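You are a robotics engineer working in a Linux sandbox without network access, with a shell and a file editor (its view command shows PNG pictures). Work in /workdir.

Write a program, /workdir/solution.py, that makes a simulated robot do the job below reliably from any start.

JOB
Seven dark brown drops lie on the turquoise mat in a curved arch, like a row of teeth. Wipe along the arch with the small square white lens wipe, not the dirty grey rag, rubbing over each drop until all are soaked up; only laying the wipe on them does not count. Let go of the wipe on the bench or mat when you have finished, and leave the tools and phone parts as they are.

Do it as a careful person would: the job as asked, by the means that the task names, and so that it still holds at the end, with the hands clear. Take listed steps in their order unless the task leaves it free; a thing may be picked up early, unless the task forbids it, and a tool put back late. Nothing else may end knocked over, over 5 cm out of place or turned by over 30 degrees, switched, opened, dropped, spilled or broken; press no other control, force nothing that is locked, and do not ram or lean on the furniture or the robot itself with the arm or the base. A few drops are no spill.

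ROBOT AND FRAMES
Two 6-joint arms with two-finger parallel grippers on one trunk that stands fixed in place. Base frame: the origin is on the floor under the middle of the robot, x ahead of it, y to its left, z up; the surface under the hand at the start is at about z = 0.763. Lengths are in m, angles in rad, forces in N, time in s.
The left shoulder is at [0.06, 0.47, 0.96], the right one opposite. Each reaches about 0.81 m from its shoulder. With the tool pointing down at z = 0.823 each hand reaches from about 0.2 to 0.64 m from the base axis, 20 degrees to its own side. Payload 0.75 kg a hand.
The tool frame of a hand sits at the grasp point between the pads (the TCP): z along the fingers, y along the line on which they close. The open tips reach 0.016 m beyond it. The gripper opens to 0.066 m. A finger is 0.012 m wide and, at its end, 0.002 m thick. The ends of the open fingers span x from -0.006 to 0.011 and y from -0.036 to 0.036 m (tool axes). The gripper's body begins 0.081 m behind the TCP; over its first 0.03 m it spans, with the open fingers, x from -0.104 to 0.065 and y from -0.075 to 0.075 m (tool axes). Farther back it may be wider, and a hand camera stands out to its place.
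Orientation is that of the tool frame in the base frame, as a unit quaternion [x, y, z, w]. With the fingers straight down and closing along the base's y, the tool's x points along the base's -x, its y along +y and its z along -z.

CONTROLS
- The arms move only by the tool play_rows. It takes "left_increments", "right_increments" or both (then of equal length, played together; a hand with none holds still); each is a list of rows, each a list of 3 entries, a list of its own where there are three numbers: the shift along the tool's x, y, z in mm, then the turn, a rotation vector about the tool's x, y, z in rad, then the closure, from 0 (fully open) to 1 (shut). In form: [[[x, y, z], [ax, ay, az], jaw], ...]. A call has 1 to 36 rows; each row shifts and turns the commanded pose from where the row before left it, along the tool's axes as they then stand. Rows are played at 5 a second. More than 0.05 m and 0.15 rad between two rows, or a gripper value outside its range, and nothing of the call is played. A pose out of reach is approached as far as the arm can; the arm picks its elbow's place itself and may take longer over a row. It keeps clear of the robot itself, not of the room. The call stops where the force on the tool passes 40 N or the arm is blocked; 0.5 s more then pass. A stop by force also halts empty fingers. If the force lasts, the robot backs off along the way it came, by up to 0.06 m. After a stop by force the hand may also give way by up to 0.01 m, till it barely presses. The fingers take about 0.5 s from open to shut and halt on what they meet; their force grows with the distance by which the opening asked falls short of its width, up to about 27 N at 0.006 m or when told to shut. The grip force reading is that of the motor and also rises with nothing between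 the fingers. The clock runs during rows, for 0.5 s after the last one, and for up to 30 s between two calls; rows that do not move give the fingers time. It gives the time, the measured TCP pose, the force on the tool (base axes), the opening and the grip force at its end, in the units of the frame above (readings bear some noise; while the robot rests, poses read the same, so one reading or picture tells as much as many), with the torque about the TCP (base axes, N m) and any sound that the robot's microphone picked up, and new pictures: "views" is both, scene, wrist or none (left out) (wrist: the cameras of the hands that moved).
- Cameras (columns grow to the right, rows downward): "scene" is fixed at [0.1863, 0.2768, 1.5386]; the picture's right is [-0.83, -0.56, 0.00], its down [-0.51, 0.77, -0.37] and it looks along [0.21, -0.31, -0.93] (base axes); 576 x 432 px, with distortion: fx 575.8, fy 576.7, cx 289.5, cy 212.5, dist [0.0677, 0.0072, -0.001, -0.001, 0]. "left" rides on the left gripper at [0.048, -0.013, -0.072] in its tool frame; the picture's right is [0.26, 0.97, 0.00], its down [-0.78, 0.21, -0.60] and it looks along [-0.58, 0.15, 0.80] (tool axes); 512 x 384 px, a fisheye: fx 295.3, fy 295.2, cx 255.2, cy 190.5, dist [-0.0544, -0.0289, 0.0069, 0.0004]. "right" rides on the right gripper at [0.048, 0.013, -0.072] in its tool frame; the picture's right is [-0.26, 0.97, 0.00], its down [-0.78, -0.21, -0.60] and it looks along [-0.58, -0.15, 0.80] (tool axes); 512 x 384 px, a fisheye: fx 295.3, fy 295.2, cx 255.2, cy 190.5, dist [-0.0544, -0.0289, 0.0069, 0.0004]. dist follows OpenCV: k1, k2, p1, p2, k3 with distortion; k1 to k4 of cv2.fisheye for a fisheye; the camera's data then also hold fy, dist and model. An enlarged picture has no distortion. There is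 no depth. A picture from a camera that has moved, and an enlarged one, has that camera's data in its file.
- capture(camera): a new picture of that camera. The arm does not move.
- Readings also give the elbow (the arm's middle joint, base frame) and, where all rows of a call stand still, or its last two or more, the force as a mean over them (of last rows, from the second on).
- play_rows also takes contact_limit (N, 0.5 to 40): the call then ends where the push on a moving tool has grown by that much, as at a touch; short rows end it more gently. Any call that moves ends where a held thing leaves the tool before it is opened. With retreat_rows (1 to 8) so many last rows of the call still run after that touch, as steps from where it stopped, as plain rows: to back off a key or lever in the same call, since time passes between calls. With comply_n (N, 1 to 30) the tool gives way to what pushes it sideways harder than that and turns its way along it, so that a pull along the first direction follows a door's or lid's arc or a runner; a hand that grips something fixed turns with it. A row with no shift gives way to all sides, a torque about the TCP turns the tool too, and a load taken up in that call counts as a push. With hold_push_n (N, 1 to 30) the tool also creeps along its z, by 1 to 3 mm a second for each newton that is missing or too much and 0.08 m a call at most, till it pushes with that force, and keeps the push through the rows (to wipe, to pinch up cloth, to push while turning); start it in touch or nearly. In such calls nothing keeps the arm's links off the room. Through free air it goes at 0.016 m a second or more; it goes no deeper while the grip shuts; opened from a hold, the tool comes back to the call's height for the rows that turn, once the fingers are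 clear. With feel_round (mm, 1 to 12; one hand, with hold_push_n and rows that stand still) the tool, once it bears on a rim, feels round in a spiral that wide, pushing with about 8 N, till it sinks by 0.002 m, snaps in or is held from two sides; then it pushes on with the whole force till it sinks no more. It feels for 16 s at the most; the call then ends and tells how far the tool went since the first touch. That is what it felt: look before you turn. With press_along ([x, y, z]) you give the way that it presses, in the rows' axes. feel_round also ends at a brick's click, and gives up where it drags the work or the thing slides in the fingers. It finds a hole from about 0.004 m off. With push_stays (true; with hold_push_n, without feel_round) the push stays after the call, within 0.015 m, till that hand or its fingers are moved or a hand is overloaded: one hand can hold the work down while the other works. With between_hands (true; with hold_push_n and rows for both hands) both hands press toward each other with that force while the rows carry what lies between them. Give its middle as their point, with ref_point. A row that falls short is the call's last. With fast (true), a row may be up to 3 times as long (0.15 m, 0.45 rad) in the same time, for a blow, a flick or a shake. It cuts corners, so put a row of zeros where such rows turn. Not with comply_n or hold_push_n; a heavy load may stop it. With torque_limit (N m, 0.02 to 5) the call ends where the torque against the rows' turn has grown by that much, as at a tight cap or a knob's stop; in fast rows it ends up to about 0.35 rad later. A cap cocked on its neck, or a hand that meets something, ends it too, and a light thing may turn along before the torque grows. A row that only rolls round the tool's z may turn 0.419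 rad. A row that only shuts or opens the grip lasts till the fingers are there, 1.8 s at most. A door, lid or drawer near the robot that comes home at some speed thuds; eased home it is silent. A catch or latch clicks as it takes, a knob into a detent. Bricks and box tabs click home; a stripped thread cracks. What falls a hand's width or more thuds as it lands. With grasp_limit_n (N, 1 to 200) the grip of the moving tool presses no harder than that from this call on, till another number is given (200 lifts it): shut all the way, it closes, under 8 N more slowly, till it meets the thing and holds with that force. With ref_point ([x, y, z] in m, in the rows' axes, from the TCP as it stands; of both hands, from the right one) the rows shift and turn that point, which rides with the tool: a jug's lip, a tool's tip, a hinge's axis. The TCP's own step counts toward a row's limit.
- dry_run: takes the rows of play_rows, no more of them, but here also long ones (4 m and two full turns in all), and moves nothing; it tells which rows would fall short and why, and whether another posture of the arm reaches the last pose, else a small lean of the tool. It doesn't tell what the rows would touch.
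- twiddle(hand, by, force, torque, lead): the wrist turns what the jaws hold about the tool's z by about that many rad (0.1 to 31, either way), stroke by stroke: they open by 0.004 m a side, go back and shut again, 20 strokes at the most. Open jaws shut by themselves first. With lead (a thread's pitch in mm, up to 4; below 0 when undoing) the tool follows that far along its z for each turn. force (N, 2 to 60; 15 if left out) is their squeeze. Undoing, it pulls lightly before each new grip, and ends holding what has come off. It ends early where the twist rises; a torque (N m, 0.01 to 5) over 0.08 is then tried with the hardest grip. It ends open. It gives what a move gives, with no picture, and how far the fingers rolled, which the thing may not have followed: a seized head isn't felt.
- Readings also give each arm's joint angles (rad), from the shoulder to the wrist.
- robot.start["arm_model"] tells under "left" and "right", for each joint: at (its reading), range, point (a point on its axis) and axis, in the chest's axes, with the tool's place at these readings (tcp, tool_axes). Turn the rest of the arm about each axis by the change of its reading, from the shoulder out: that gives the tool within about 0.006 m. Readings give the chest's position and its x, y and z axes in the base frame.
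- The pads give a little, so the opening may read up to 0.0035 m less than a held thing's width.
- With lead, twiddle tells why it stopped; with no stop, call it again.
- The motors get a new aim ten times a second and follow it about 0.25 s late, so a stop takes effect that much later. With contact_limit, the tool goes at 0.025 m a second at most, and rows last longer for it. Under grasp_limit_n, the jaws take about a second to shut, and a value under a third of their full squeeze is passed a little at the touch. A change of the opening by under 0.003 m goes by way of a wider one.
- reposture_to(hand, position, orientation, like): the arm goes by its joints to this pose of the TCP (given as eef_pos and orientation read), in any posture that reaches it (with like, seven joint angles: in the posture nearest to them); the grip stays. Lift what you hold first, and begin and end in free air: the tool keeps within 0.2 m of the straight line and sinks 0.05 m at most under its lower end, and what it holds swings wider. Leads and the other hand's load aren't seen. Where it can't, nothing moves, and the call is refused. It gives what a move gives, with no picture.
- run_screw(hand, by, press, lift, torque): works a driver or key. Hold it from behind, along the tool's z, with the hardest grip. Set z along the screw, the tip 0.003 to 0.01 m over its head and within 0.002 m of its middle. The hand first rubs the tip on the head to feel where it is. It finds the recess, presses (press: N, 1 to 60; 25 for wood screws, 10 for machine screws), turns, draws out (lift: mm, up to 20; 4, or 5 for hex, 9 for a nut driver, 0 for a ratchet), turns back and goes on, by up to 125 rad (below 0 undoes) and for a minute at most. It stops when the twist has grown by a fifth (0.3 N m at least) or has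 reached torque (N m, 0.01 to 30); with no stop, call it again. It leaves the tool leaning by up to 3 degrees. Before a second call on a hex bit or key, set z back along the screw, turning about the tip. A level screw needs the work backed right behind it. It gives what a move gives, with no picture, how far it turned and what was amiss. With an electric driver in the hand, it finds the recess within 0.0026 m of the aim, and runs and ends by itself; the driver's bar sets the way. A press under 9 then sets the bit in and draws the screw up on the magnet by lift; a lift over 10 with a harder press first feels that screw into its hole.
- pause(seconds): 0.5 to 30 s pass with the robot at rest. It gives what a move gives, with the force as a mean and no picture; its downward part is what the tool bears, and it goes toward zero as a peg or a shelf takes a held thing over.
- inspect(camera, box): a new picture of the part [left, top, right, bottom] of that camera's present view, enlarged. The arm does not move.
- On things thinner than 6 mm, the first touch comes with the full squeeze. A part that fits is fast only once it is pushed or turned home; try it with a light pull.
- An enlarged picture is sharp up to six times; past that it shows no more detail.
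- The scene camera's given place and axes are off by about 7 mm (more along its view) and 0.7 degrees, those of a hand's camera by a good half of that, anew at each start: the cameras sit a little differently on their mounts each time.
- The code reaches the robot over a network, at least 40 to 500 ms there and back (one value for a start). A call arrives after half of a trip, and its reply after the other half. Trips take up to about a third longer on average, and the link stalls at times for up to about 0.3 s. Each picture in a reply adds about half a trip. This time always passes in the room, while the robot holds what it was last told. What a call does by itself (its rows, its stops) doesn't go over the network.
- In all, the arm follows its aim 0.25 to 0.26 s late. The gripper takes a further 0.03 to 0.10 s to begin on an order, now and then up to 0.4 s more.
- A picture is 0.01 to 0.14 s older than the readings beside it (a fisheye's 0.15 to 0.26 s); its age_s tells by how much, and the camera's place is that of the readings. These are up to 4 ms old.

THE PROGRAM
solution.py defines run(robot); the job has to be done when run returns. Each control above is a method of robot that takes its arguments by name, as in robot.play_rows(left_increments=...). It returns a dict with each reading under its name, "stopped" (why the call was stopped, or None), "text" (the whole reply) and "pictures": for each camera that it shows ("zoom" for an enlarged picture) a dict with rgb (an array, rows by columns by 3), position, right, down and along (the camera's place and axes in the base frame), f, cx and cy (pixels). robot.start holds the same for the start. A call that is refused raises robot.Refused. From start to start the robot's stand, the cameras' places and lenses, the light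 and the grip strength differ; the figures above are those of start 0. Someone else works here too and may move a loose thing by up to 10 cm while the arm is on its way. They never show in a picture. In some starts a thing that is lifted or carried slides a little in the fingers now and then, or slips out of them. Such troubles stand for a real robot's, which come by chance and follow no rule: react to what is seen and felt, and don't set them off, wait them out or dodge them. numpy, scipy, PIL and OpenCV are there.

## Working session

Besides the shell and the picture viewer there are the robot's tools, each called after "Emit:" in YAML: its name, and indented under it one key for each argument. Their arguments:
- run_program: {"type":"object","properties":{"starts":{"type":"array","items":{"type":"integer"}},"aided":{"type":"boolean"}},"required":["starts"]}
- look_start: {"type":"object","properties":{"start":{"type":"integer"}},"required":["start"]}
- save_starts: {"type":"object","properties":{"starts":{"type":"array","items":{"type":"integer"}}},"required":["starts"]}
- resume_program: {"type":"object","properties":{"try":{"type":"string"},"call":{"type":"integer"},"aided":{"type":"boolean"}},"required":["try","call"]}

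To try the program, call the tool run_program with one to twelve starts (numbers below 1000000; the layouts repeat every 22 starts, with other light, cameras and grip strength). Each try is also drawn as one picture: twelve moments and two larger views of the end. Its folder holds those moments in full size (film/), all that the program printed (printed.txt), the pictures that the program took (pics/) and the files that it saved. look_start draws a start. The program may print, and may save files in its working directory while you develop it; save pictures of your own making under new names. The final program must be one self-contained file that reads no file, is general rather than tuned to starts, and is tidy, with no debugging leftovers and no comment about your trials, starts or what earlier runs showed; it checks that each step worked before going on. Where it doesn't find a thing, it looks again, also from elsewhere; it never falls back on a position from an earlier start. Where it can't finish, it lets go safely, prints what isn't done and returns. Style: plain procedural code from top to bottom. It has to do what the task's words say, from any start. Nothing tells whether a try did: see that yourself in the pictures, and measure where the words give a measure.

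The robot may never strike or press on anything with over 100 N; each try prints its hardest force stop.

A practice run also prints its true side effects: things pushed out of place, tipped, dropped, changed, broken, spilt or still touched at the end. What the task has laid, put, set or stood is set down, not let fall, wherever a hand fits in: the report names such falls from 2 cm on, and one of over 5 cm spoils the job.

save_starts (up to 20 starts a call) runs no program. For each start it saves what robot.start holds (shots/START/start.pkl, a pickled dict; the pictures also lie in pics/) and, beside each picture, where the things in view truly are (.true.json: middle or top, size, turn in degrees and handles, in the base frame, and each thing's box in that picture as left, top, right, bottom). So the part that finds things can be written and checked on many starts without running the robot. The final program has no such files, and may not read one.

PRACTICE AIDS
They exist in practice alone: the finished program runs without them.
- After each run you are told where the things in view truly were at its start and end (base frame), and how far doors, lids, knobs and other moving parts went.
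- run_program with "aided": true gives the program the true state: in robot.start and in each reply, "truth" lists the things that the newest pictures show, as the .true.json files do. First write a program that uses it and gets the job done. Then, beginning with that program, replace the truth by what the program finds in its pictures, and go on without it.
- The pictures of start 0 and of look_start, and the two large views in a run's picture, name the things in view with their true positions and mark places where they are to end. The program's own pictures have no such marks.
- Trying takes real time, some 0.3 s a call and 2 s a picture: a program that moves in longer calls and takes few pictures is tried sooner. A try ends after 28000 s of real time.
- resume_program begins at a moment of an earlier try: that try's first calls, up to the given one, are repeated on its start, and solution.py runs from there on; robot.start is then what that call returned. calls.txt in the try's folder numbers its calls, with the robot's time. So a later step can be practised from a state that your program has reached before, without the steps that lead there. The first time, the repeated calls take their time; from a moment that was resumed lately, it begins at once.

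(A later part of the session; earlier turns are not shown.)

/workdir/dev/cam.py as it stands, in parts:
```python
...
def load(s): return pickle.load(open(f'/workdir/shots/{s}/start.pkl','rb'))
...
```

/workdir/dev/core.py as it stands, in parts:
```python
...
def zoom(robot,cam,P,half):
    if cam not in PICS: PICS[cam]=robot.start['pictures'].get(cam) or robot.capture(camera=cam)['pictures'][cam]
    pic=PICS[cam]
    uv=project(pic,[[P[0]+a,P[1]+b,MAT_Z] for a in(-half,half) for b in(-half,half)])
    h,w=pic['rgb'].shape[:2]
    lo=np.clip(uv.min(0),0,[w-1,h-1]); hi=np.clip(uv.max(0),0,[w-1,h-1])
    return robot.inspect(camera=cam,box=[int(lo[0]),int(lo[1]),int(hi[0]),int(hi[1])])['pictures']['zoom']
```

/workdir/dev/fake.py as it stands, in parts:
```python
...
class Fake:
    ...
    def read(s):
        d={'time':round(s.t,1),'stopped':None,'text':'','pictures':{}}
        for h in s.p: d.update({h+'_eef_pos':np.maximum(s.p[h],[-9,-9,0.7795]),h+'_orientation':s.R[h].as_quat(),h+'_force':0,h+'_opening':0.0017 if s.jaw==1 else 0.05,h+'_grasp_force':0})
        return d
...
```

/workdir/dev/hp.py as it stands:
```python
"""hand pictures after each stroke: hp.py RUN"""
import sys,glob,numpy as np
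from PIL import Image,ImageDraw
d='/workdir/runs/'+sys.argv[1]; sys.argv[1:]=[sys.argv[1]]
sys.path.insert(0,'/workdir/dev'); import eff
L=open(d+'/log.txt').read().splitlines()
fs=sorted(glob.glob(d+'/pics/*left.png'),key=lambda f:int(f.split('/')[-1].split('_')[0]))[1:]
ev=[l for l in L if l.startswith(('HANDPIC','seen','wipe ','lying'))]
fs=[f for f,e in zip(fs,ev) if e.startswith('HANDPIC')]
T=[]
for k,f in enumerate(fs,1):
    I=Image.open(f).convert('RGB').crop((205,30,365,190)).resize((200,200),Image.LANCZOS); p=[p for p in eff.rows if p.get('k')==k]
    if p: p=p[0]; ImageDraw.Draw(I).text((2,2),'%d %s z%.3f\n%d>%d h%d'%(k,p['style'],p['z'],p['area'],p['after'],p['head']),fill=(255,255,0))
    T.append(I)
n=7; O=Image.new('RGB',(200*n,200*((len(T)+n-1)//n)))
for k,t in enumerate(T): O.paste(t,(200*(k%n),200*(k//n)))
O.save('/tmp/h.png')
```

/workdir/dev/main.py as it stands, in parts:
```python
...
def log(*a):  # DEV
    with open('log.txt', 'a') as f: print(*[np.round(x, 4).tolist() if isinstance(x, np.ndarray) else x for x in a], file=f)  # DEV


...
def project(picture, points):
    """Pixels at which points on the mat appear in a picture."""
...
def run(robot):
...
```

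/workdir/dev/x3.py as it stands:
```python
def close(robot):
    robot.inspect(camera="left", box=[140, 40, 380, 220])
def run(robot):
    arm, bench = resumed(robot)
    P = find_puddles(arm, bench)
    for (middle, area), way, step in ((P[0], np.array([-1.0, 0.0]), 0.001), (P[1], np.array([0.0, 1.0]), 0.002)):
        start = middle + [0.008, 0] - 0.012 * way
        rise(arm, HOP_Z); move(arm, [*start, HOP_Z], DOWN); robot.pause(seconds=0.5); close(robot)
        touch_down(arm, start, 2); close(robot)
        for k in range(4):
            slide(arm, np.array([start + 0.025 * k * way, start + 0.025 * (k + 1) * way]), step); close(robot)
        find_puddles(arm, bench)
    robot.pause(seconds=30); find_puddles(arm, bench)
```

View /tmp/o.png

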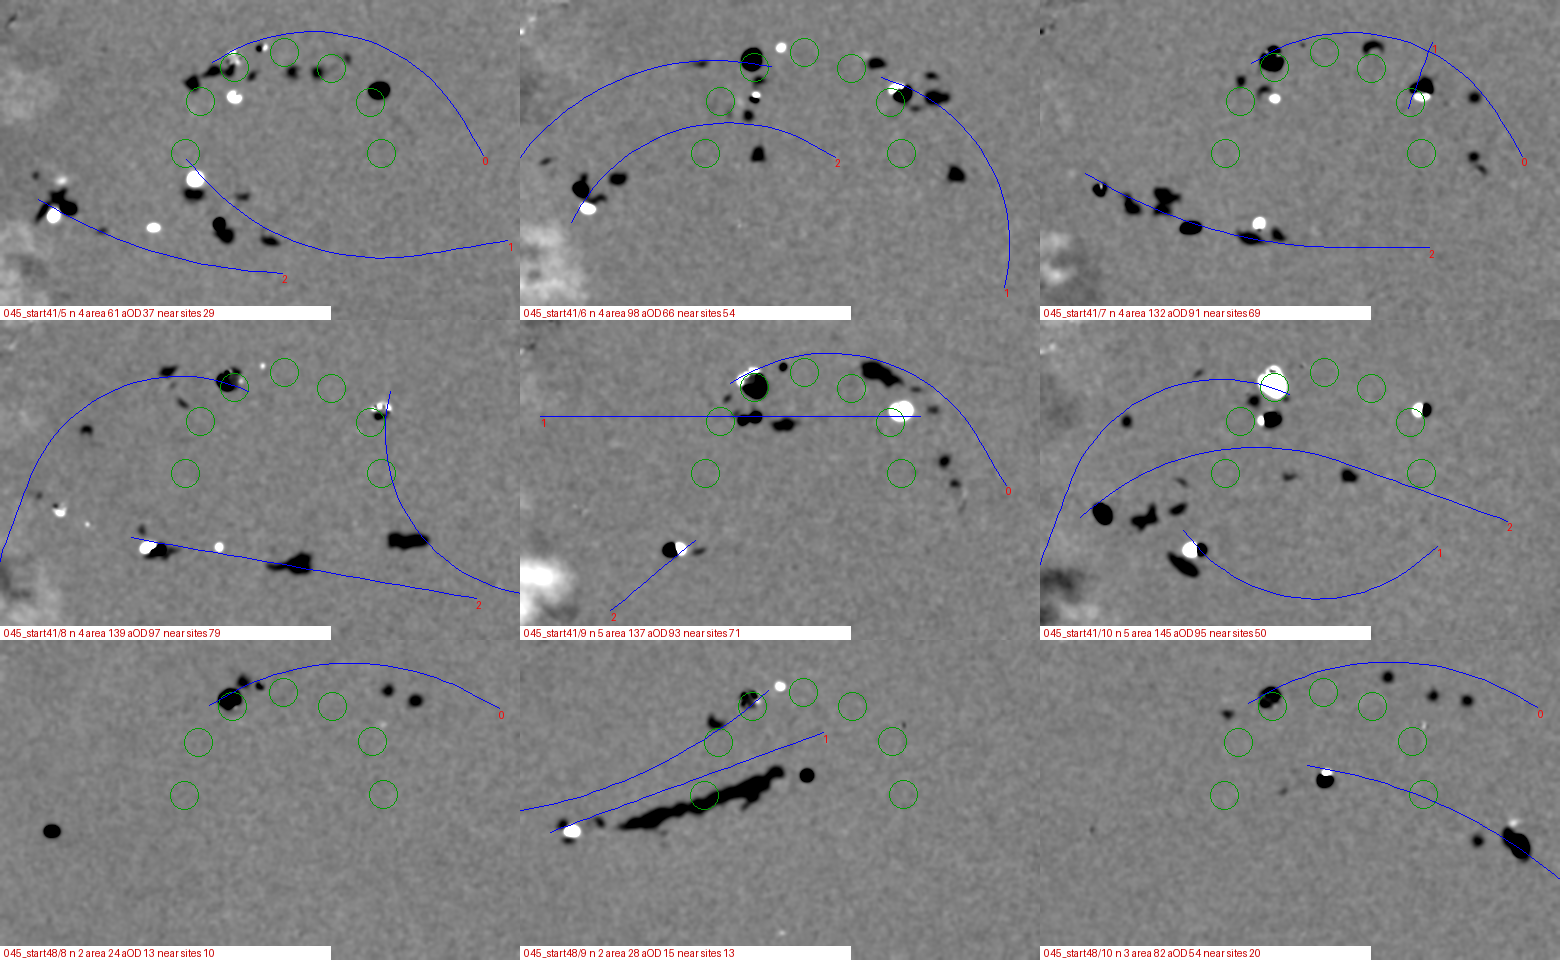

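```bash
cd /workdir; cat dev/tint.py; cat > dev/tot.py <<'E'
"""total optical load on the mat per survey (film and droplets apart), against the survey before wiping"""
import sys,glob,json,re,ast,numpy as np,cv2
sys.path.insert(0,'/workdir/dev')
import main as M
from PIL import Image
def lp(f):
    j=json.load(open(f[:-4]+'.json')); p={k:(np.array(v) if isinstance(v,list) else v) for k,v in j.items()}
    p['rgb']=np.array(Image.open(f).convert('RGB')); return p
for d in sys.argv[1:]:
  d='/workdir/runs/'+d; L=open(d+'/log.txt').read().splitlines()
  shift=np.array(ast.literal_eval(re.search(r'shift (\[.*?\])',[l for l in L if l.startswith('seen')][0]).group(1)))
  arch=np.array(ast.literal_eval([l for l in L if l.startswith('arch [')][0][5:]))+shift
  fs=sorted(glob.glob(d+'/pics/*zoom.png'),key=lambda f:int(f.split('/')[-1].split('_')[0]))[1:]
  c=arch.mean(0)-[0.03,-0.008]; res=0.0005; W,H=480,290
  gy,gx=np.meshgrid(c[1]+res*(W/2-np.arange(W)),c[0]+res*(H/2-np.arange(H)))
  R=[]
  for f in fs:
    p=lp(f); uv=M.project(p,np.dstack([gx,gy])-shift).astype(np.float32)
    R.append(np.log(np.maximum(cv2.GaussianBlur(cv2.remap(p['rgb'].astype(np.float32),uv[...,0],uv[...,1],cv2.INTER_LINEAR),(0,0),0.7),1)))
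  r0=R[0]; med=np.median(r0.reshape(-1,3),0); drop=(r0[...,2]<med[2]-0.15)&(np.linalg.norm(np.dstack([gx,gy])[:,:,None]-arch,axis=3).min(2)<0.014)
  m=cv2.dilate(drop.astype(np.uint8),np.ones((7,7)))
  bg=np.dstack([cv2.inpaint((r0[...,k]*1000).astype(np.float32),m,5,cv2.INPAINT_NS)/1000 for k in range(3)])
  ok=(np.abs(bg-med).max(2)<0.25)
  out=[]
  for r in R:
    od=bg-r; q=cv2.GaussianBlur(od[...,2].astype(np.float32),(0,0),3); dry=ok&(q<np.percentile(q[ok],30))&(q>np.percentile(q[ok],2))
    od-=od[dry].mean(0); q=cv2.GaussianBlur(od[...,2].astype(np.float32),(0,0),2)
    pud=cv2.dilate((ok&(od[...,2]>0.25)&(od[...,2]>od[...,0]+0.2)).astype(np.uint8),np.ones((5,5)))>0; film=ok&~pud&(q>0.022)&(q<0.2)
    out.append('%4d|%4d,%3d'%(od[...,1][pud].sum()/4,film.sum()/40,(od[...,2]-od[...,0])[film].sum()/4))
    if r is R[0]: print(d[-11:],'drop OD',od[drop&(od[...,2]>1)].mean(0).round(2),'(droplet aOD g | film area/10, film aOD b-r)')
  print('  ',' '.join(out)); print('   film OD last',od[film].mean(0).round(3))
E
python dev/tot.py 045_start41 045_start44 045_start46 045_start48 045_start50 043_start45
```

```text
import sys,glob,numpy as np,cv2
from PIL import Image
for d in sys.argv[1:]:
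  for f in sorted(glob.glob(d+'/pics/*zoom.png'),key=lambda f:int(f.split('/')[-1].split('_')[0])):
    im=np.array(Image.open(f).convert('RGB')).astype(float)
    if im.shape[1]<570: continue
    s=im[100:260,20:130]; R,G,B=s.transpose(2,0,1)
    m=cv2.erode(((R>G)&(G>B)&(R>120)&(B>0.45*R)&(R>1.15*B)).astype(np.uint8),np.ones((3,3)))>0
    if m.sum()<20: continue
    p=s[m]; top=p[p[:,0]>np.percentile(p[:,0],50)]
    mat=np.median(im[280:320,150:220].reshape(-1,3),0)
    print(f[5:],m.sum(),np.median(top,0),'B/R %.3f G/R %.3f'%(np.median(top[:,2]/top[:,0]),np.median(top[:,1]/top[:,0])),mat)
045_start41 drop OD [0.66 1.15 1.89] (droplet aOD g | film area/10, film aOD b-r)
   1360|  43,  3  241| 654, 75   92|1064,103   51|1139, 99   52|1175,102   82|1200,106  104|1226,114  109|1264,111  114|1286,122  120|1309,125
   film OD last [0.055 0.063 0.064]
045_start44 drop OD [0.62 1.13 1.81] (droplet aOD g | film area/10, film aOD b-r)
   1369|  46,  7  131| 857,145   97| 774, 99  137| 814,105  135| 840,112  131| 873,117  112| 905,123  109| 919,119  106| 928,117   48| 939,124
   film OD last [0.049 0.061 0.062]
045_start46 drop OD [0.6  1.12 1.79] (droplet aOD g | film area/10, film aOD b-r)
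   1314|  44,  5  373| 419, 75   62|1059,204   63|1265,237   14|1339,237   22|1398,252   15|1431,255   28|1454,258   33|1464,269   20|1517,269
   film OD last [0.043 0.059 0.06 ]
045_start48 drop OD [0.62 1.14 1.86] (droplet aOD g | film area/10, film aOD b-r)
   1350|  47,  5  288| 945,168  120|1225,185  111|1285,190   14|1489,204   30|1497,216    9|1553,217   32|1558,219   32|1607,223   82|1614,229
   film OD last [0.045 0.058 0.06 ]
045_start50 drop OD [0.65 1.15 1.89] (droplet aOD g | film area/10, film aOD b-r)
   1478|  44,  3  267| 827, 99  156|1010,112   87|1241,136   36|1298,151   34|1338,144   42|1404,153   46|1422,156   43|1432,155   42|1440,152
   film OD last [0.055 0.065 0.065]
043_start45 drop OD [0.7  1.16 1.86] (droplet aOD g | film area/10, film aOD b-r)
   1405|  44,  3  252| 493, 30   35| 964, 68    5|1174, 94    5|1203, 89    7|1210, 96    9|1209, 93
   film OD last [0.054 0.061 0.062]
```

```bash
cd /workdir; for f in x5 x6 x7 x8 x9 x10 x11 x12; do echo "=== $f"; head -c 1100 dev/$f.py; echo; done | cut -c1-200
```

```text
=== x5
def facing(heading):
    return Rotation.from_rotvec([0, 0, heading + np.pi / 2]).as_matrix() @ DOWN
def play2(arm, points, headings, **options):
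    rows = []
    for point, heading in zip(points, headings):
        axes = facing(heading)
        rows.append([(1000 * (point - arm["aim"]) @ arm["axes"]).tolist(), Rotation.from_matrix(arm["axes"].T @ axes).as_rotvec().tolist(), arm["jaw"]])
        arm["aim"] = np.array(point, dtype=float); arm["axes"] = axes
    arm["now"] = n = arm["robot"].play_rows(left_increments=rows, views="none", **options)
    log("   ", len(rows), "t", n["time"], tcp(arm), ((arm["aim"] - tcp(arm)) * 1000).round(), "F", n["left_force"], "open", n["left_opening"], n["left_joint angles"], n["stopped"])
    if "hold_push_n" in options: arm["aim"][2] = tcp(arm)[2] - 0.01
def glide(arm, path, step=0.0045, shots=True):
    from scipy.ndimage import gaussian_filter1d
    points = spaced(path, step)
    way = unit(gaussian_filter1d(np.gradient(points, axis=0), 2.5, axis=0, mode="nearest"))
    heading = np.unwrap(np.arctan2(way[:, 1], way[:, 0]))
    if heading[0] > 
=== x6
def loop(arm, bench, offset, lane, speeds, end=0.085):
    arch = bench["arch"]; across = unit(arch[0] - arch[-1]); inward = left_of(across)
    line = arch + offset * unit(arch - (arch[0] + arch[-1]) / 2)
    turn = np.radians([0, 30, 60, 90])[:, None]
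    bend = line[-1] + (lane - 0.025) * inward + 0.025 * (np.sin(turn) * inward + (1 - np.cos(turn)) * across)
    path = np.array([line[0] + 0.02 * inward, *line, *bend, arch[0] + lane * inward, arch[0] + lane * inward + end * across])
    rub(arm, bench, path, [speeds[0]] * (len(line) + 2) + [speeds[1]] * 4 + [speeds[2], speeds[3]][-1:])
    bench["rubbed"] += band(path[len(line):] - BULK * inward, 0.03)
def run(robot):
    arm, bench = resumed(robot)
    loop(arm, bench, 0.004, 0.03, (0.018, 0.015, 0, 0.04)); find_puddles(arm, bench)
    loop(arm, bench, 0.010, 0.06, (0.012, 0.018, 0, 0.045)); find_puddles(arm, bench)
    robot.pause(seconds=30); find_puddles(arm, bench)

=== x7
def fly(arm, path, speed, height):
    """one call: land on a slope, go along the path at a height, take off on a slope"""
    path = np.array(path); log("GLIDE", path)
    first, last = unit(path[1] - path[0]), unit(path[-1] - path[-2])
    marks = evenly(path, np.linalg.norm(np.diff(path, axis=0), axis=1) / (speed / 5))
    n = 3
    points = np.vstack([path[0] - first * 0.03 * np.arange(n, 0, -1)[:, None] / n, marks, path[-1] + last * 0.03 * np.arange(1, n + 1)[:, None] / n])
    z = np.concatenate([np.linspace(HOP_Z, TOUCH_Z + height, n + 1)[:-1], np.full(len(marks), TOUCH_Z + height), np.linspace(TOUCH_Z + height, HOP_Z + 0.01, n + 1)[1:]])
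    ways = unit(gaussian_filter1d(np.gradient(points, axis=0), 2, axis=0, mode="nearest"))
    outward = unit(points - SHOULDER)
    lean = outward * np.clip(4 * (np.linalg.norm(points - SHOULDER, axis=1, keepdims=True) - 0.53), 0, 0.3)
    aims = points - (TOUCH_Z - MAT_Z) * lean
    for axis in (outward, left_of(outward)):
        aims += SLACK * axis * np.clip(3 * (ways * axis).sum(axis=1, keepdims=True), -1, 1)
    yaws = np.clip(yaw_alon
=== x8
def fly(arm, path, speed, height):
    """one call: land on a slope, go along the path at a height, take off on a slope"""
    path = np.array(path); log("GLIDE", path)
    first, last = unit(path[1] - path[0]), unit(path[-1] - path[-2])
    marks = evenly(path, np.linalg.norm(np.diff(path, axis=0), axis=1) / (speed / 5))
    n = 3
    points = np.vstack([path[0] - first * 0.03 * np.arange(n, 0, -1)[:, None] / n, marks, path[-1] + last * 0.03 * np.arange(1, n + 1)[:, None] / n])
    z = np.concatenate([np.linspace(HOP_Z, TOUCH_Z + height, n + 1)[:-1], np.full(len(marks), TOUCH_Z + height), np.linspace(TOUCH_Z + height, HOP_Z + 0.01, n + 1)[1:]])
    ways = unit(gaussian_filter1d(np.gradient(points, axis=0), 2, axis=0, mode="nearest"))
    outward = unit(points - SHOULDER)
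    lean = outward * np.clip(4 * (np.linalg.norm(points - SHOULDER, axis=1, keepdims=True) - 0.53), 0, 0.3)
    aims = points - (TOUCH_Z - MAT_Z) * lean
    for axis in (outward, left_of(outward)):
        aims += SLACK * axis * np.clip(3 * (ways * axis).sum(axis=1, keepdims=True), -1, 1)
    yaws = np.clip(yaw_alon
=== x9
def fly(arm, path, speed, height):
    """one call: land on a slope, go along the path at a height, take off on a slope"""
    path = np.array(path); log("GLIDE", path)
    first, last = unit(path[1] - path[0]), unit(path[-1] - path[-2])
    marks = evenly(path, np.linalg.norm(np.diff(path, axis=0), axis=1) / (speed / 5))
    n = 3
    points = np.vstack([path[0] - first * 0.03 * np.arange(n, 0, -1)[:, None] / n, marks, path[-1] + last * 0.03 * np.arange(1, n + 1)[:, None] / n])
    z = np.concatenate([np.linspace(HOP_Z, TOUCH_Z + height, n + 1)[:-1], np.full(len(marks), TOUCH_Z + height), np.linspace(TOUCH_Z + height, HOP_Z + 0.01, n + 1)[1:]])
    ways = unit(gaussian_filter1d(np.gradient(points, axis=0), 2, axis=0, mode="nearest"))
    outward = unit(points - SHOULDER)
    lean = outward * np.clip(4 * (np.linalg.norm(points - SHOULDER, axis=1, keepdims=True) - 0.53), 0, 0.3)
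    aims = points - (TOUCH_Z - MAT_Z) * lean
    for axis in (outward, left_of(outward)):
        aims += SLACK * axis * np.clip(3 * (ways * axis).sum(axis=1, keepdims=True), -1, 1)
    yaws = np.clip(yaw_alon
=== x10
def sweep(arm, path, depth=0.005, options=None, turn=0.4):
    path = np.array(path); log("GLIDE", path)
    first, last = unit(path[1] - path[0]), unit(path[-1] - path[-2])
    marks = np.column_stack([[path[0] - SLOPE * first, *path, path[-1] + SLOPE * last], [HOP_Z] + [TOUCH_Z - depth] * len(path) + [HOP_Z]])
    marks = evenly(marks, np.linalg.norm(np.diff(marks[:, :2], axis=0), axis=1) / 0.002)
    points = marks[:, :2]
    ways = unit(gaussian_filter1d(np.gradient(points, axis=0), 5, axis=0, mode="nearest"))
    outward = unit(points - SHOULDER)
    lean = outward * np.clip(4 * (np.linalg.norm(points - SHOULDER, axis=1, keepdims=True) - 0.53), 0, 0.3)
    aims = points - (TOUCH_Z - MAT_Z) * lean
    for axis in (outward, left_of(outward)):
        aims += SLACK * axis * np.clip(3 * (ways * axis).sum(axis=1, keepdims=True), -1, 1)
    yaws = np.clip(yaw_along(ways), YAW_MIDDLE - YAW_RANGE, YAW_MIDDLE + YAW_RANGE)
    poses = np.column_stack([aims, marks[:, 2], lean[:, 1], -lean[:, 0], yaws])
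    rise(arm, HOP_Z); move(arm, poses[0, :3], poses[0, 3:])
    change = np.diff(poses, 
=== x11
def sweep(arm, path, depth=0.005, options=None, turn=0.4):
    path = np.array(path); log("GLIDE", path)
    first, last = unit(path[1] - path[0]), unit(path[-1] - path[-2])
    marks = np.column_stack([[path[0] - SLOPE * first, *path, path[-1] + SLOPE * last], [HOP_Z] + [TOUCH_Z - depth] * len(path) + [HOP_Z]])
    marks = evenly(marks, np.linalg.norm(np.diff(marks[:, :2], axis=0), axis=1) / 0.002)
    points = marks[:, :2]
    ways = unit(gaussian_filter1d(np.gradient(points, axis=0), 5, axis=0, mode="nearest"))
    outward = unit(points - SHOULDER)
    lean = outward * np.clip(4 * (np.linalg.norm(points - SHOULDER, axis=1, keepdims=True) - 0.53), 0, 0.3)
    aims = points - (TOUCH_Z - MAT_Z) * lean
    for axis in (outward, left_of(outward)):
        aims += SLACK * axis * np.clip(3 * (ways * axis).sum(axis=1, keepdims=True), -1, 1)
    yaws = np.clip(yaw_along(ways), YAW_MIDDLE - YAW_RANGE, YAW_MIDDLE + YAW_RANGE)
    poses = np.column_stack([aims, marks[:, 2], lean[:, 1], -lean[:, 0], yaws])
    rise(arm, HOP_Z); move(arm, poses[0, :3], poses[0, 3:])
    change = np.diff(poses, 
=== x12
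def sweep(arm, path, depth=0.005, options=None, turn=0.4):
    path = np.array(path); log("GLIDE", path)
    first, last = unit(path[1] - path[0]), unit(path[-1] - path[-2])
    marks = np.column_stack([[path[0] - SLOPE * first, *path, path[-1] + SLOPE * last], [HOP_Z] + [TOUCH_Z - depth] * len(path) + [HOP_Z]])
    marks = evenly(marks, np.linalg.norm(np.diff(marks[:, :2], axis=0), axis=1) / 0.002)
    points = marks[:, :2]
    ways = unit(gaussian_filter1d(np.gradient(points, axis=0), 5, axis=0, mode="nearest"))
    outward = unit(points - SHOULDER)
    lean = outward * np.clip(4 * (np.linalg.norm(points - SHOULDER, axis=1, keepdims=True) - 0.53), 0, 0.3)
    aims = points - (TOUCH_Z - MAT_Z) * lean
    for axis in (outward, left_of(outward)):
        aims += SLACK * axis * np.clip(3 * (ways * axis).sum(axis=1, keepdims=True), -1, 1)
    yaws = np.clip(yaw_along(ways), YAW_MIDDLE - YAW_RANGE, YAW_MIDDLE + YAW_RANGE)
    poses = np.column_stack([aims, marks[:, 2], lean[:, 1], -lean[:, 0], yaws])
    rise(arm, HOP_Z); move(arm, poses[0, :3], poses[0, 3:])
    change = np.diff(poses, 
```

```bash
cd /workdir; for d in runs/01[0-8]_* runs/02[0-9]_* runs/03[0-5]_*; do n=$(wc -l < $d/calls.txt); t=$(tail -1 $d/calls.txt | cut -d' ' -f2); echo "$d calls $n t $t: $(sed -n '/^def run(robot)/,$p' $d/solution.py | grep -o 'edge\|mop\|flat\|grasp_limit_n\|pause(seconds=[0-9]*\|jaw"\] = [0-9.]*' | sort -u | tr '\n' ' ')"; done; grep -l 'jaw"\] = 0\.[0-9]\|jaw"\] = 0$' dev/x*.py; echo; sed -n '/^def run/,$p' dev/x3.py dev/x4.py | cut -c1-220 | head -40
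```

```text
runs/010_start2 calls 53 t 89.2: grasp_limit_n pause(seconds=3 
runs/011_start2 calls 68 t 339.4: grasp_limit_n pause(seconds=3 pause(seconds=30 
runs/012_start0 calls 105 t 271.7: pause(seconds=30 
runs/012_start1 calls 86 t 150.4: pause(seconds=30 
runs/012_start2 calls 71 t 1001.7: pause(seconds=30 
runs/013_start2 calls 139 t 491.0: grasp_limit_n pause(seconds=30 pause(seconds=5 
runs/014_start2 calls 135 t 1981.8: grasp_limit_n pause(seconds=10 pause(seconds=30 
runs/015_start1 calls 88 t 226.5: 
runs/015_start2 calls 93 t 234.8: 
runs/015_start7 calls 98 t 264.9: 
runs/016_start1 calls 102 t 156.5: 
runs/017_start2 calls 65 t 109.8: 
runs/018_start2 calls 34 t 42.0: 
runs/020_start31 calls 142 t 210.2: pause(seconds=20 
runs/020_start5 calls 146 t 252.9: pause(seconds=20 
runs/020_start7 calls 757 t 1389.0: pause(seconds=20 
runs/021_start7 calls 106 t 396.1: pause(seconds=20 
runs/022_start5 calls 160 t 254.8: jaw"] = 0.0 jaw"] = 0.6 jaw"] = 0.8 
runs/023_start7 calls 81 t 186.4: pause(seconds=0 pause(seconds=30 
runs/024_start7 calls 68 t 154.6: pause(seconds=30 
runs/025_start7 calls 54 t 115.3: 
runs/026_start0 calls 181 t 512.4: pause(seconds=20 
runs/027_start7 calls 42 t 152.3: pause(seconds=30 
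runs/028_start0 calls 76 t 231.9: 
runs/029_start0 calls 74 t 231.8: 
runs/030_start0 calls 86 t 230.7: 
runs/031_start7 calls 28 t 94.4: 
runs/032_start7 calls 34 t 193.5: pause(seconds= 
runs/033_start7 calls 36 t 111.9: 
runs/034_start7 calls 79 t 258.6: 
runs/035_start7 calls 55 t 173.0: 
dev/x1.py
dev/x15.py
dev/x2.py

def run(robot):
    arm, bench = resumed(robot)
    P = find_puddles(arm, bench)
    for (middle, area), way, step in ((P[0], np.array([-1.0, 0.0]), 0.001), (P[1], np.array([0.0, 1.0]), 0.002)):
        start = middle + [0.008, 0] - 0.012 * way
        rise(arm, HOP_Z); move(arm, [*start, HOP_Z], DOWN); robot.pause(seconds=0.5); close(robot)
        touch_down(arm, start, 2); close(robot)
        for k in range(4):
            slide(arm, np.array([start + 0.025 * k * way, start + 0.025 * (k + 1) * way]), step); close(robot)
        find_puddles(arm, bench)
    robot.pause(seconds=30); find_puddles(arm, bench)
def run(robot):
    arm, bench = resumed(robot)
    bench["wet"] = bench["wet"] | (bench["clear"] & np.uint8(np.linalg.norm(GRID - bench["arch"].mean(0) + [0.03, 0], axis=2) < 0.07))
    P = find_puddles(arm, bench)
    for (middle, area), way, step in ((P[1], np.array([0.0, 1.0]), 0.03), (P[0], np.array([0.0, 1.0]), 0.015), (P[2], np.array([-1.0, 0.0]), 0.03)):
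        start = middle + [0.008, 0] - 0.03 * way
        if way[0]: start = middle + [0.025, 0]
        rise(arm, HOP_Z); touch_down(arm, start, 2)
        slide(arm, np.array([start, start + 0.11 * way]), step)
        find_puddles(arm, bench)
    robot.pause(seconds=30); find_puddles(arm, bench)
```

```bash
cd /workdir; for r in 007_start2 008_start2 017_start2 018_start2; do echo "=== $r"; sed -n '/^def run(robot)/,$p' runs/$r/solution.py | cut -c1-180 | head -24; done; python - <<'E'
from PIL import Image
import glob
a=[Image.open('/workdir/runs/%s/film.png'%r) for r in ('017_start2','018_start2')]
print([i.size for i in a]); 
for r in ('007_start2','008_start2','017_start2','018_start2'): print(r,sorted(f.split('/')[-1] for f in glob.glob('/workdir/runs/%s/pics/*.png'%r)))
E
```

```text
=== 007_start2
def run(robot):
    for k in range(8):
        zoom(robot,'scene',[0.40,0.105],0.08)
        robot.pause(seconds=[10,20,30,30,30,30,30,0.5][k])
=== 008_start2
def run(robot):
    mid=[0.41,0.115]
    for k in range(5):
        zoom(robot,'scene',mid,0.08)
        for t in [[15],[30],[30,30],[30,30,30],[0.5]][k]: robot.pause(seconds=t)
    L=new_arm(robot,'left'); L['jaw']=1.0
    g=np.array([0.372,0.075])
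    go(L,[*g,0.85],down(0)); go(L,[*g,0.795],tol=0.004); touch(L,2)
    for q in [(0.41,0.095),(0.44,0.115),(0.44,0.145),(0.42,0.17)]: slide(L,np.array(q),2)
    lift(L,0.05); away(L,np.array([0.39,0.24]),mid,robot)
    robot.pause(seconds=20); zoom(robot,'scene',mid,0.08)
=== 017_start2
def run(robot):
    L=new_arm(robot,'left'); L['jaw']=1.0; L['aim']+=[-0.0019,-0.0043,-0.0018]; L['axes']=down(0)
    c=np.array([0.39,0.24]); mid=np.array([0.395,0.13]); off=np.array([0.0152,0.012]); z=0.7925
    robot.capture(camera='left')
    drag(L,[(0.416,0.025),(0.405,0.01),(0.385,0.003),(0.365,0.01),(0.352,0.03),(0.35,0.06)],z); robot.capture(camera='left'); robot.capture(camera='right')
    drag(L,[(0.35,0.22)],z); robot.capture(camera='left'); robot.capture(camera='right')
    go(L,[0.35,0.24,0.88],step=0.01); survey(L,c,mid,off,'U')
    go(L,[0.42,0.0,0.88]); go(L,[0.42,0.015,0.85],step=0.01); go(L,[0.42,0.06,z],step=0.005); robot.capture(camera='left'); robot.capture(camera='right')
    drag(L,[(0.42,0.17),(0.39,0.22),(0.37,0.25)],z-0.003); robot.capture(camera='left'); robot.capture(camera='right')
    go(L,[0.37,0.26,0.88],step=0.01); survey(L,c,mid,off,'back')
    go(L,[0.42,0.0,0.88]); go(L,[0.42,0.015,0.85],step=0.01); go(L,[0.42,0.06,z],step=0.005)
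    drag(L,[(0.42,0.17),(0.39,0.22),(0.37,0.25)],z-0.006); robot.capture(camera='left')
    go(L,[0.37,0.26,0.88],step=0.01); survey(L,c,mid,off,'back2')
=== 018_start2
def run(robot):
    L=new_arm(robot,'left'); L['jaw']=1.0; L['aim']+=[-0.0019,-0.0043,-0.0018]; L['axes']=down(0); z=0.7925
    robot.capture(camera='left')
    R=resample([L['aim'],*[[*p,z] for p in [(0.416,0.025),(0.405,0.01),(0.385,0.003),(0.365,0.01),(0.352,0.03),(0.35,0.06)]]],0.004); d=list(np.diff(R,axis=0))
    log(len(d))
    for i in range(0,len(d),36):
        r=play(L,d[i:i+36]); log(r['text']); log([k for k in r])
[(1280, 1000), (1280, 1000)]
007_start2 ['049_zoom.png']
008_start2 ['050_zoom.png', '051_scene.png', '052_zoom.png', '055_zoom.png', '058_zoom.png', '063_zoom.png', '070_zoom.png', '085_zoom.png', '088_zoom.png']
017_start2 ['039_zoom.png', '040_left.png', '043_left.png', '044_right.png', '048_left.png', '049_right.png', '053_scene.png', '054_zoom.png', '059_left.png', '060_right.png', '064_left.png', '065_right.png', '069_zoom.png', '078_left.png', '082_zoom.png']
018_start2 ['040_zoom.png', '041_left.png']
```

```bash
cd /workdir; python - <<'E'
from PIL import Image,ImageDraw
import glob
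fs=sorted(glob.glob('runs/016_start1/pics/*zoom.png'))[:5]+['runs/017_start2/pics/'+f for f in ('040_left.png','043_left.png','054_zoom.png','069_zoom.png')]
O=Image.new('RGB',(1350,1014))
for k,f in enumerate(fs):
    I=Image.open(f).convert('RGB'); I.thumbnail((450,338)); ImageDraw.Draw(I).text((3,3),f[5:],fill=(255,255,0)); O.paste(I,(450*(k%3),338*(k//3)))
O.save('/tmp/a.png')
E
sed -n '/^def run(robot)/,$p' runs/016_start1/solution.py | cut -c1-200 | head -30
```

```text
def run(robot):
    L=new_arm(robot,'left'); L['jaw']=1.0
    c=np.array([0.34,0.24]); mid=np.array([0.345,0.14]); off=np.array([0.0115,-0.0146])
    P=survey(L,c,mid,off,'start')
    def near(P,p):
        Q=P[P[:,0]>0.3*P[0,0]]; return Q[np.argmin(np.linalg.norm(Q[:,2:]-p,axis=1)),2:]
    p=near(P,[0.3275,0.157]); u=np.array([0,1.])
    land(L,p-0.025*u,2); stroke(L,[p+0.05*u],2,step=0.002); robot.capture(camera='left'); lift(L,0.05); P=survey(L,c,mid,off,'slow')
    p=near(P,p+0.02*u)
    land(L,p-0.025*u,2); stroke(L,[p+0.05*u],2,step=0.009); lift(L,0.05); P=survey(L,c,mid,off,'quick')
    p=near(P,p+0.02*u)
    land(L,p,2); t=np.linspace(0,1,200)[:,None]; a=t*2*np.pi*5
    stroke(L,p+0.012*np.minimum(1,8*t)*np.hstack([np.cos(a),np.sin(a)])+t*np.array([-0.03,0]),2,lead=0.008); lift(L,0.05); P=survey(L,c,mid,off,'circles')
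    p=near(P,[0.3965,0.117])
    land(L,p,2); robot.capture(camera='left')
    for k in range(5):
        lift(L,0.015); go(L,[*p,0.787],tol=0.004); touch(L,2,first=4)
    lift(L,0.05); P=survey(L,c,mid,off,'dab')
    p=near(P,[0.3965,0.117]); u=np.array([-1.,0])
    land(L,p-0.015*u,2); stroke(L,[p+0.06*u],2,step=0.003); robot.capture(camera='left'); lift(L,0.05); P=survey(L,c,mid,off,'slow -x')
```

View /tmp/a.png

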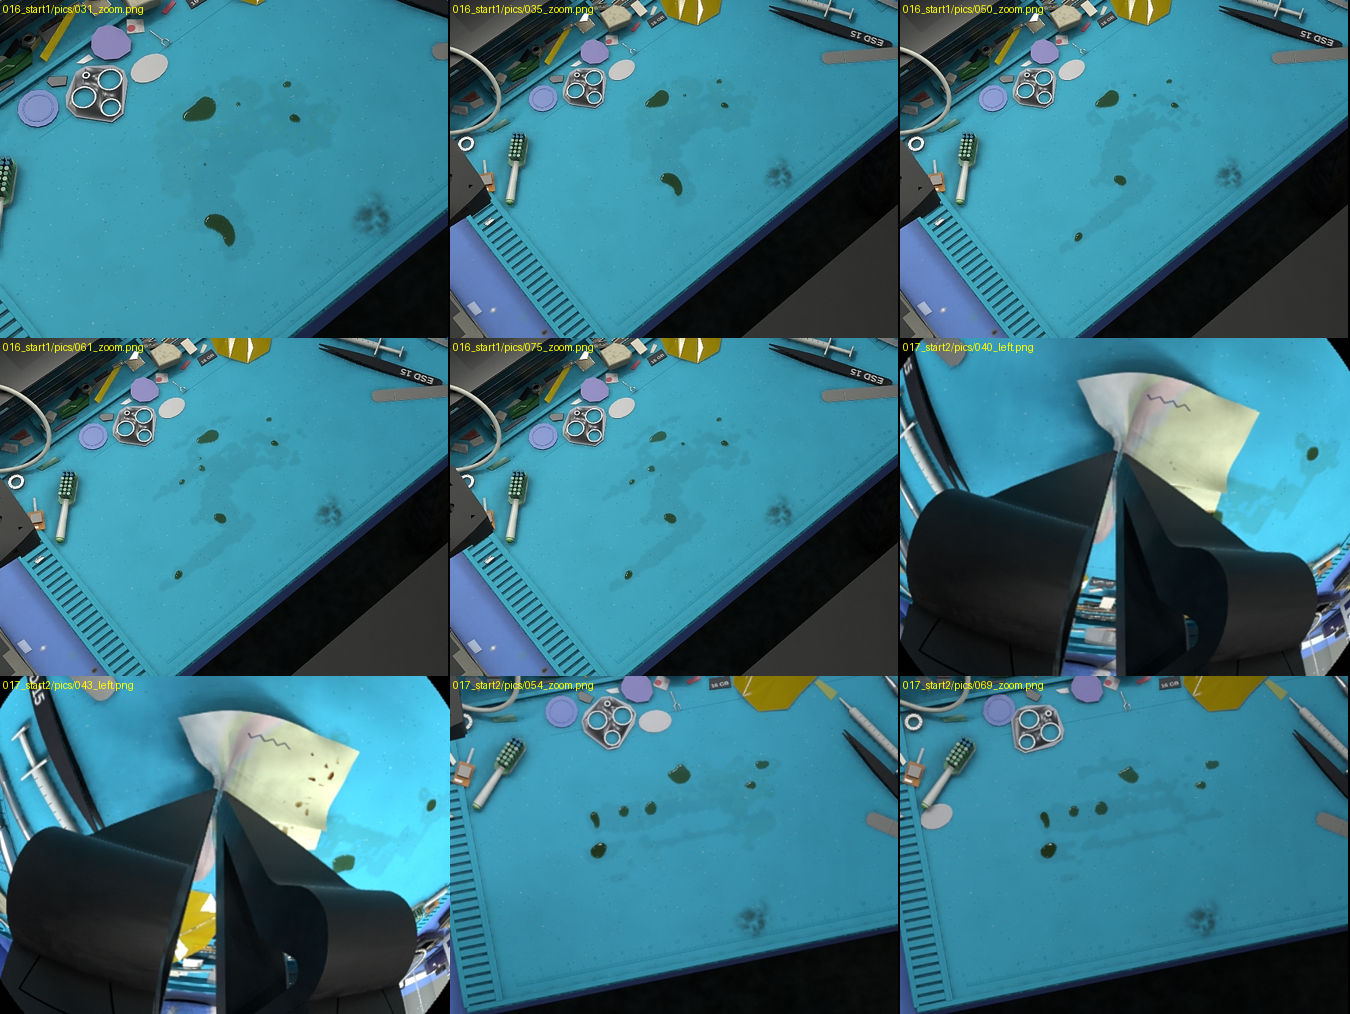

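```bash
cd /workdir; python dev/df.py 045_start44:2:6 045_start47:2:6 045_start49:2:6 045_start50:2:6 >/dev/null; python - <<'E'
import subprocess
from PIL import Image
O=Image.new('RGB',(1400,1600))
for i,s in enumerate((41,44,46,47,48,49,50,51)):
    subprocess.run(['python','dev/hp.py','045_start%d'%s]); O.paste(Image.open('/tmp/h.png').crop((0,0,1400,200)),(0,200*i))
O.resize((1050,1200),Image.LANCZOS).save('/tmp/h1.png')
E
```

```text
(no output)
```

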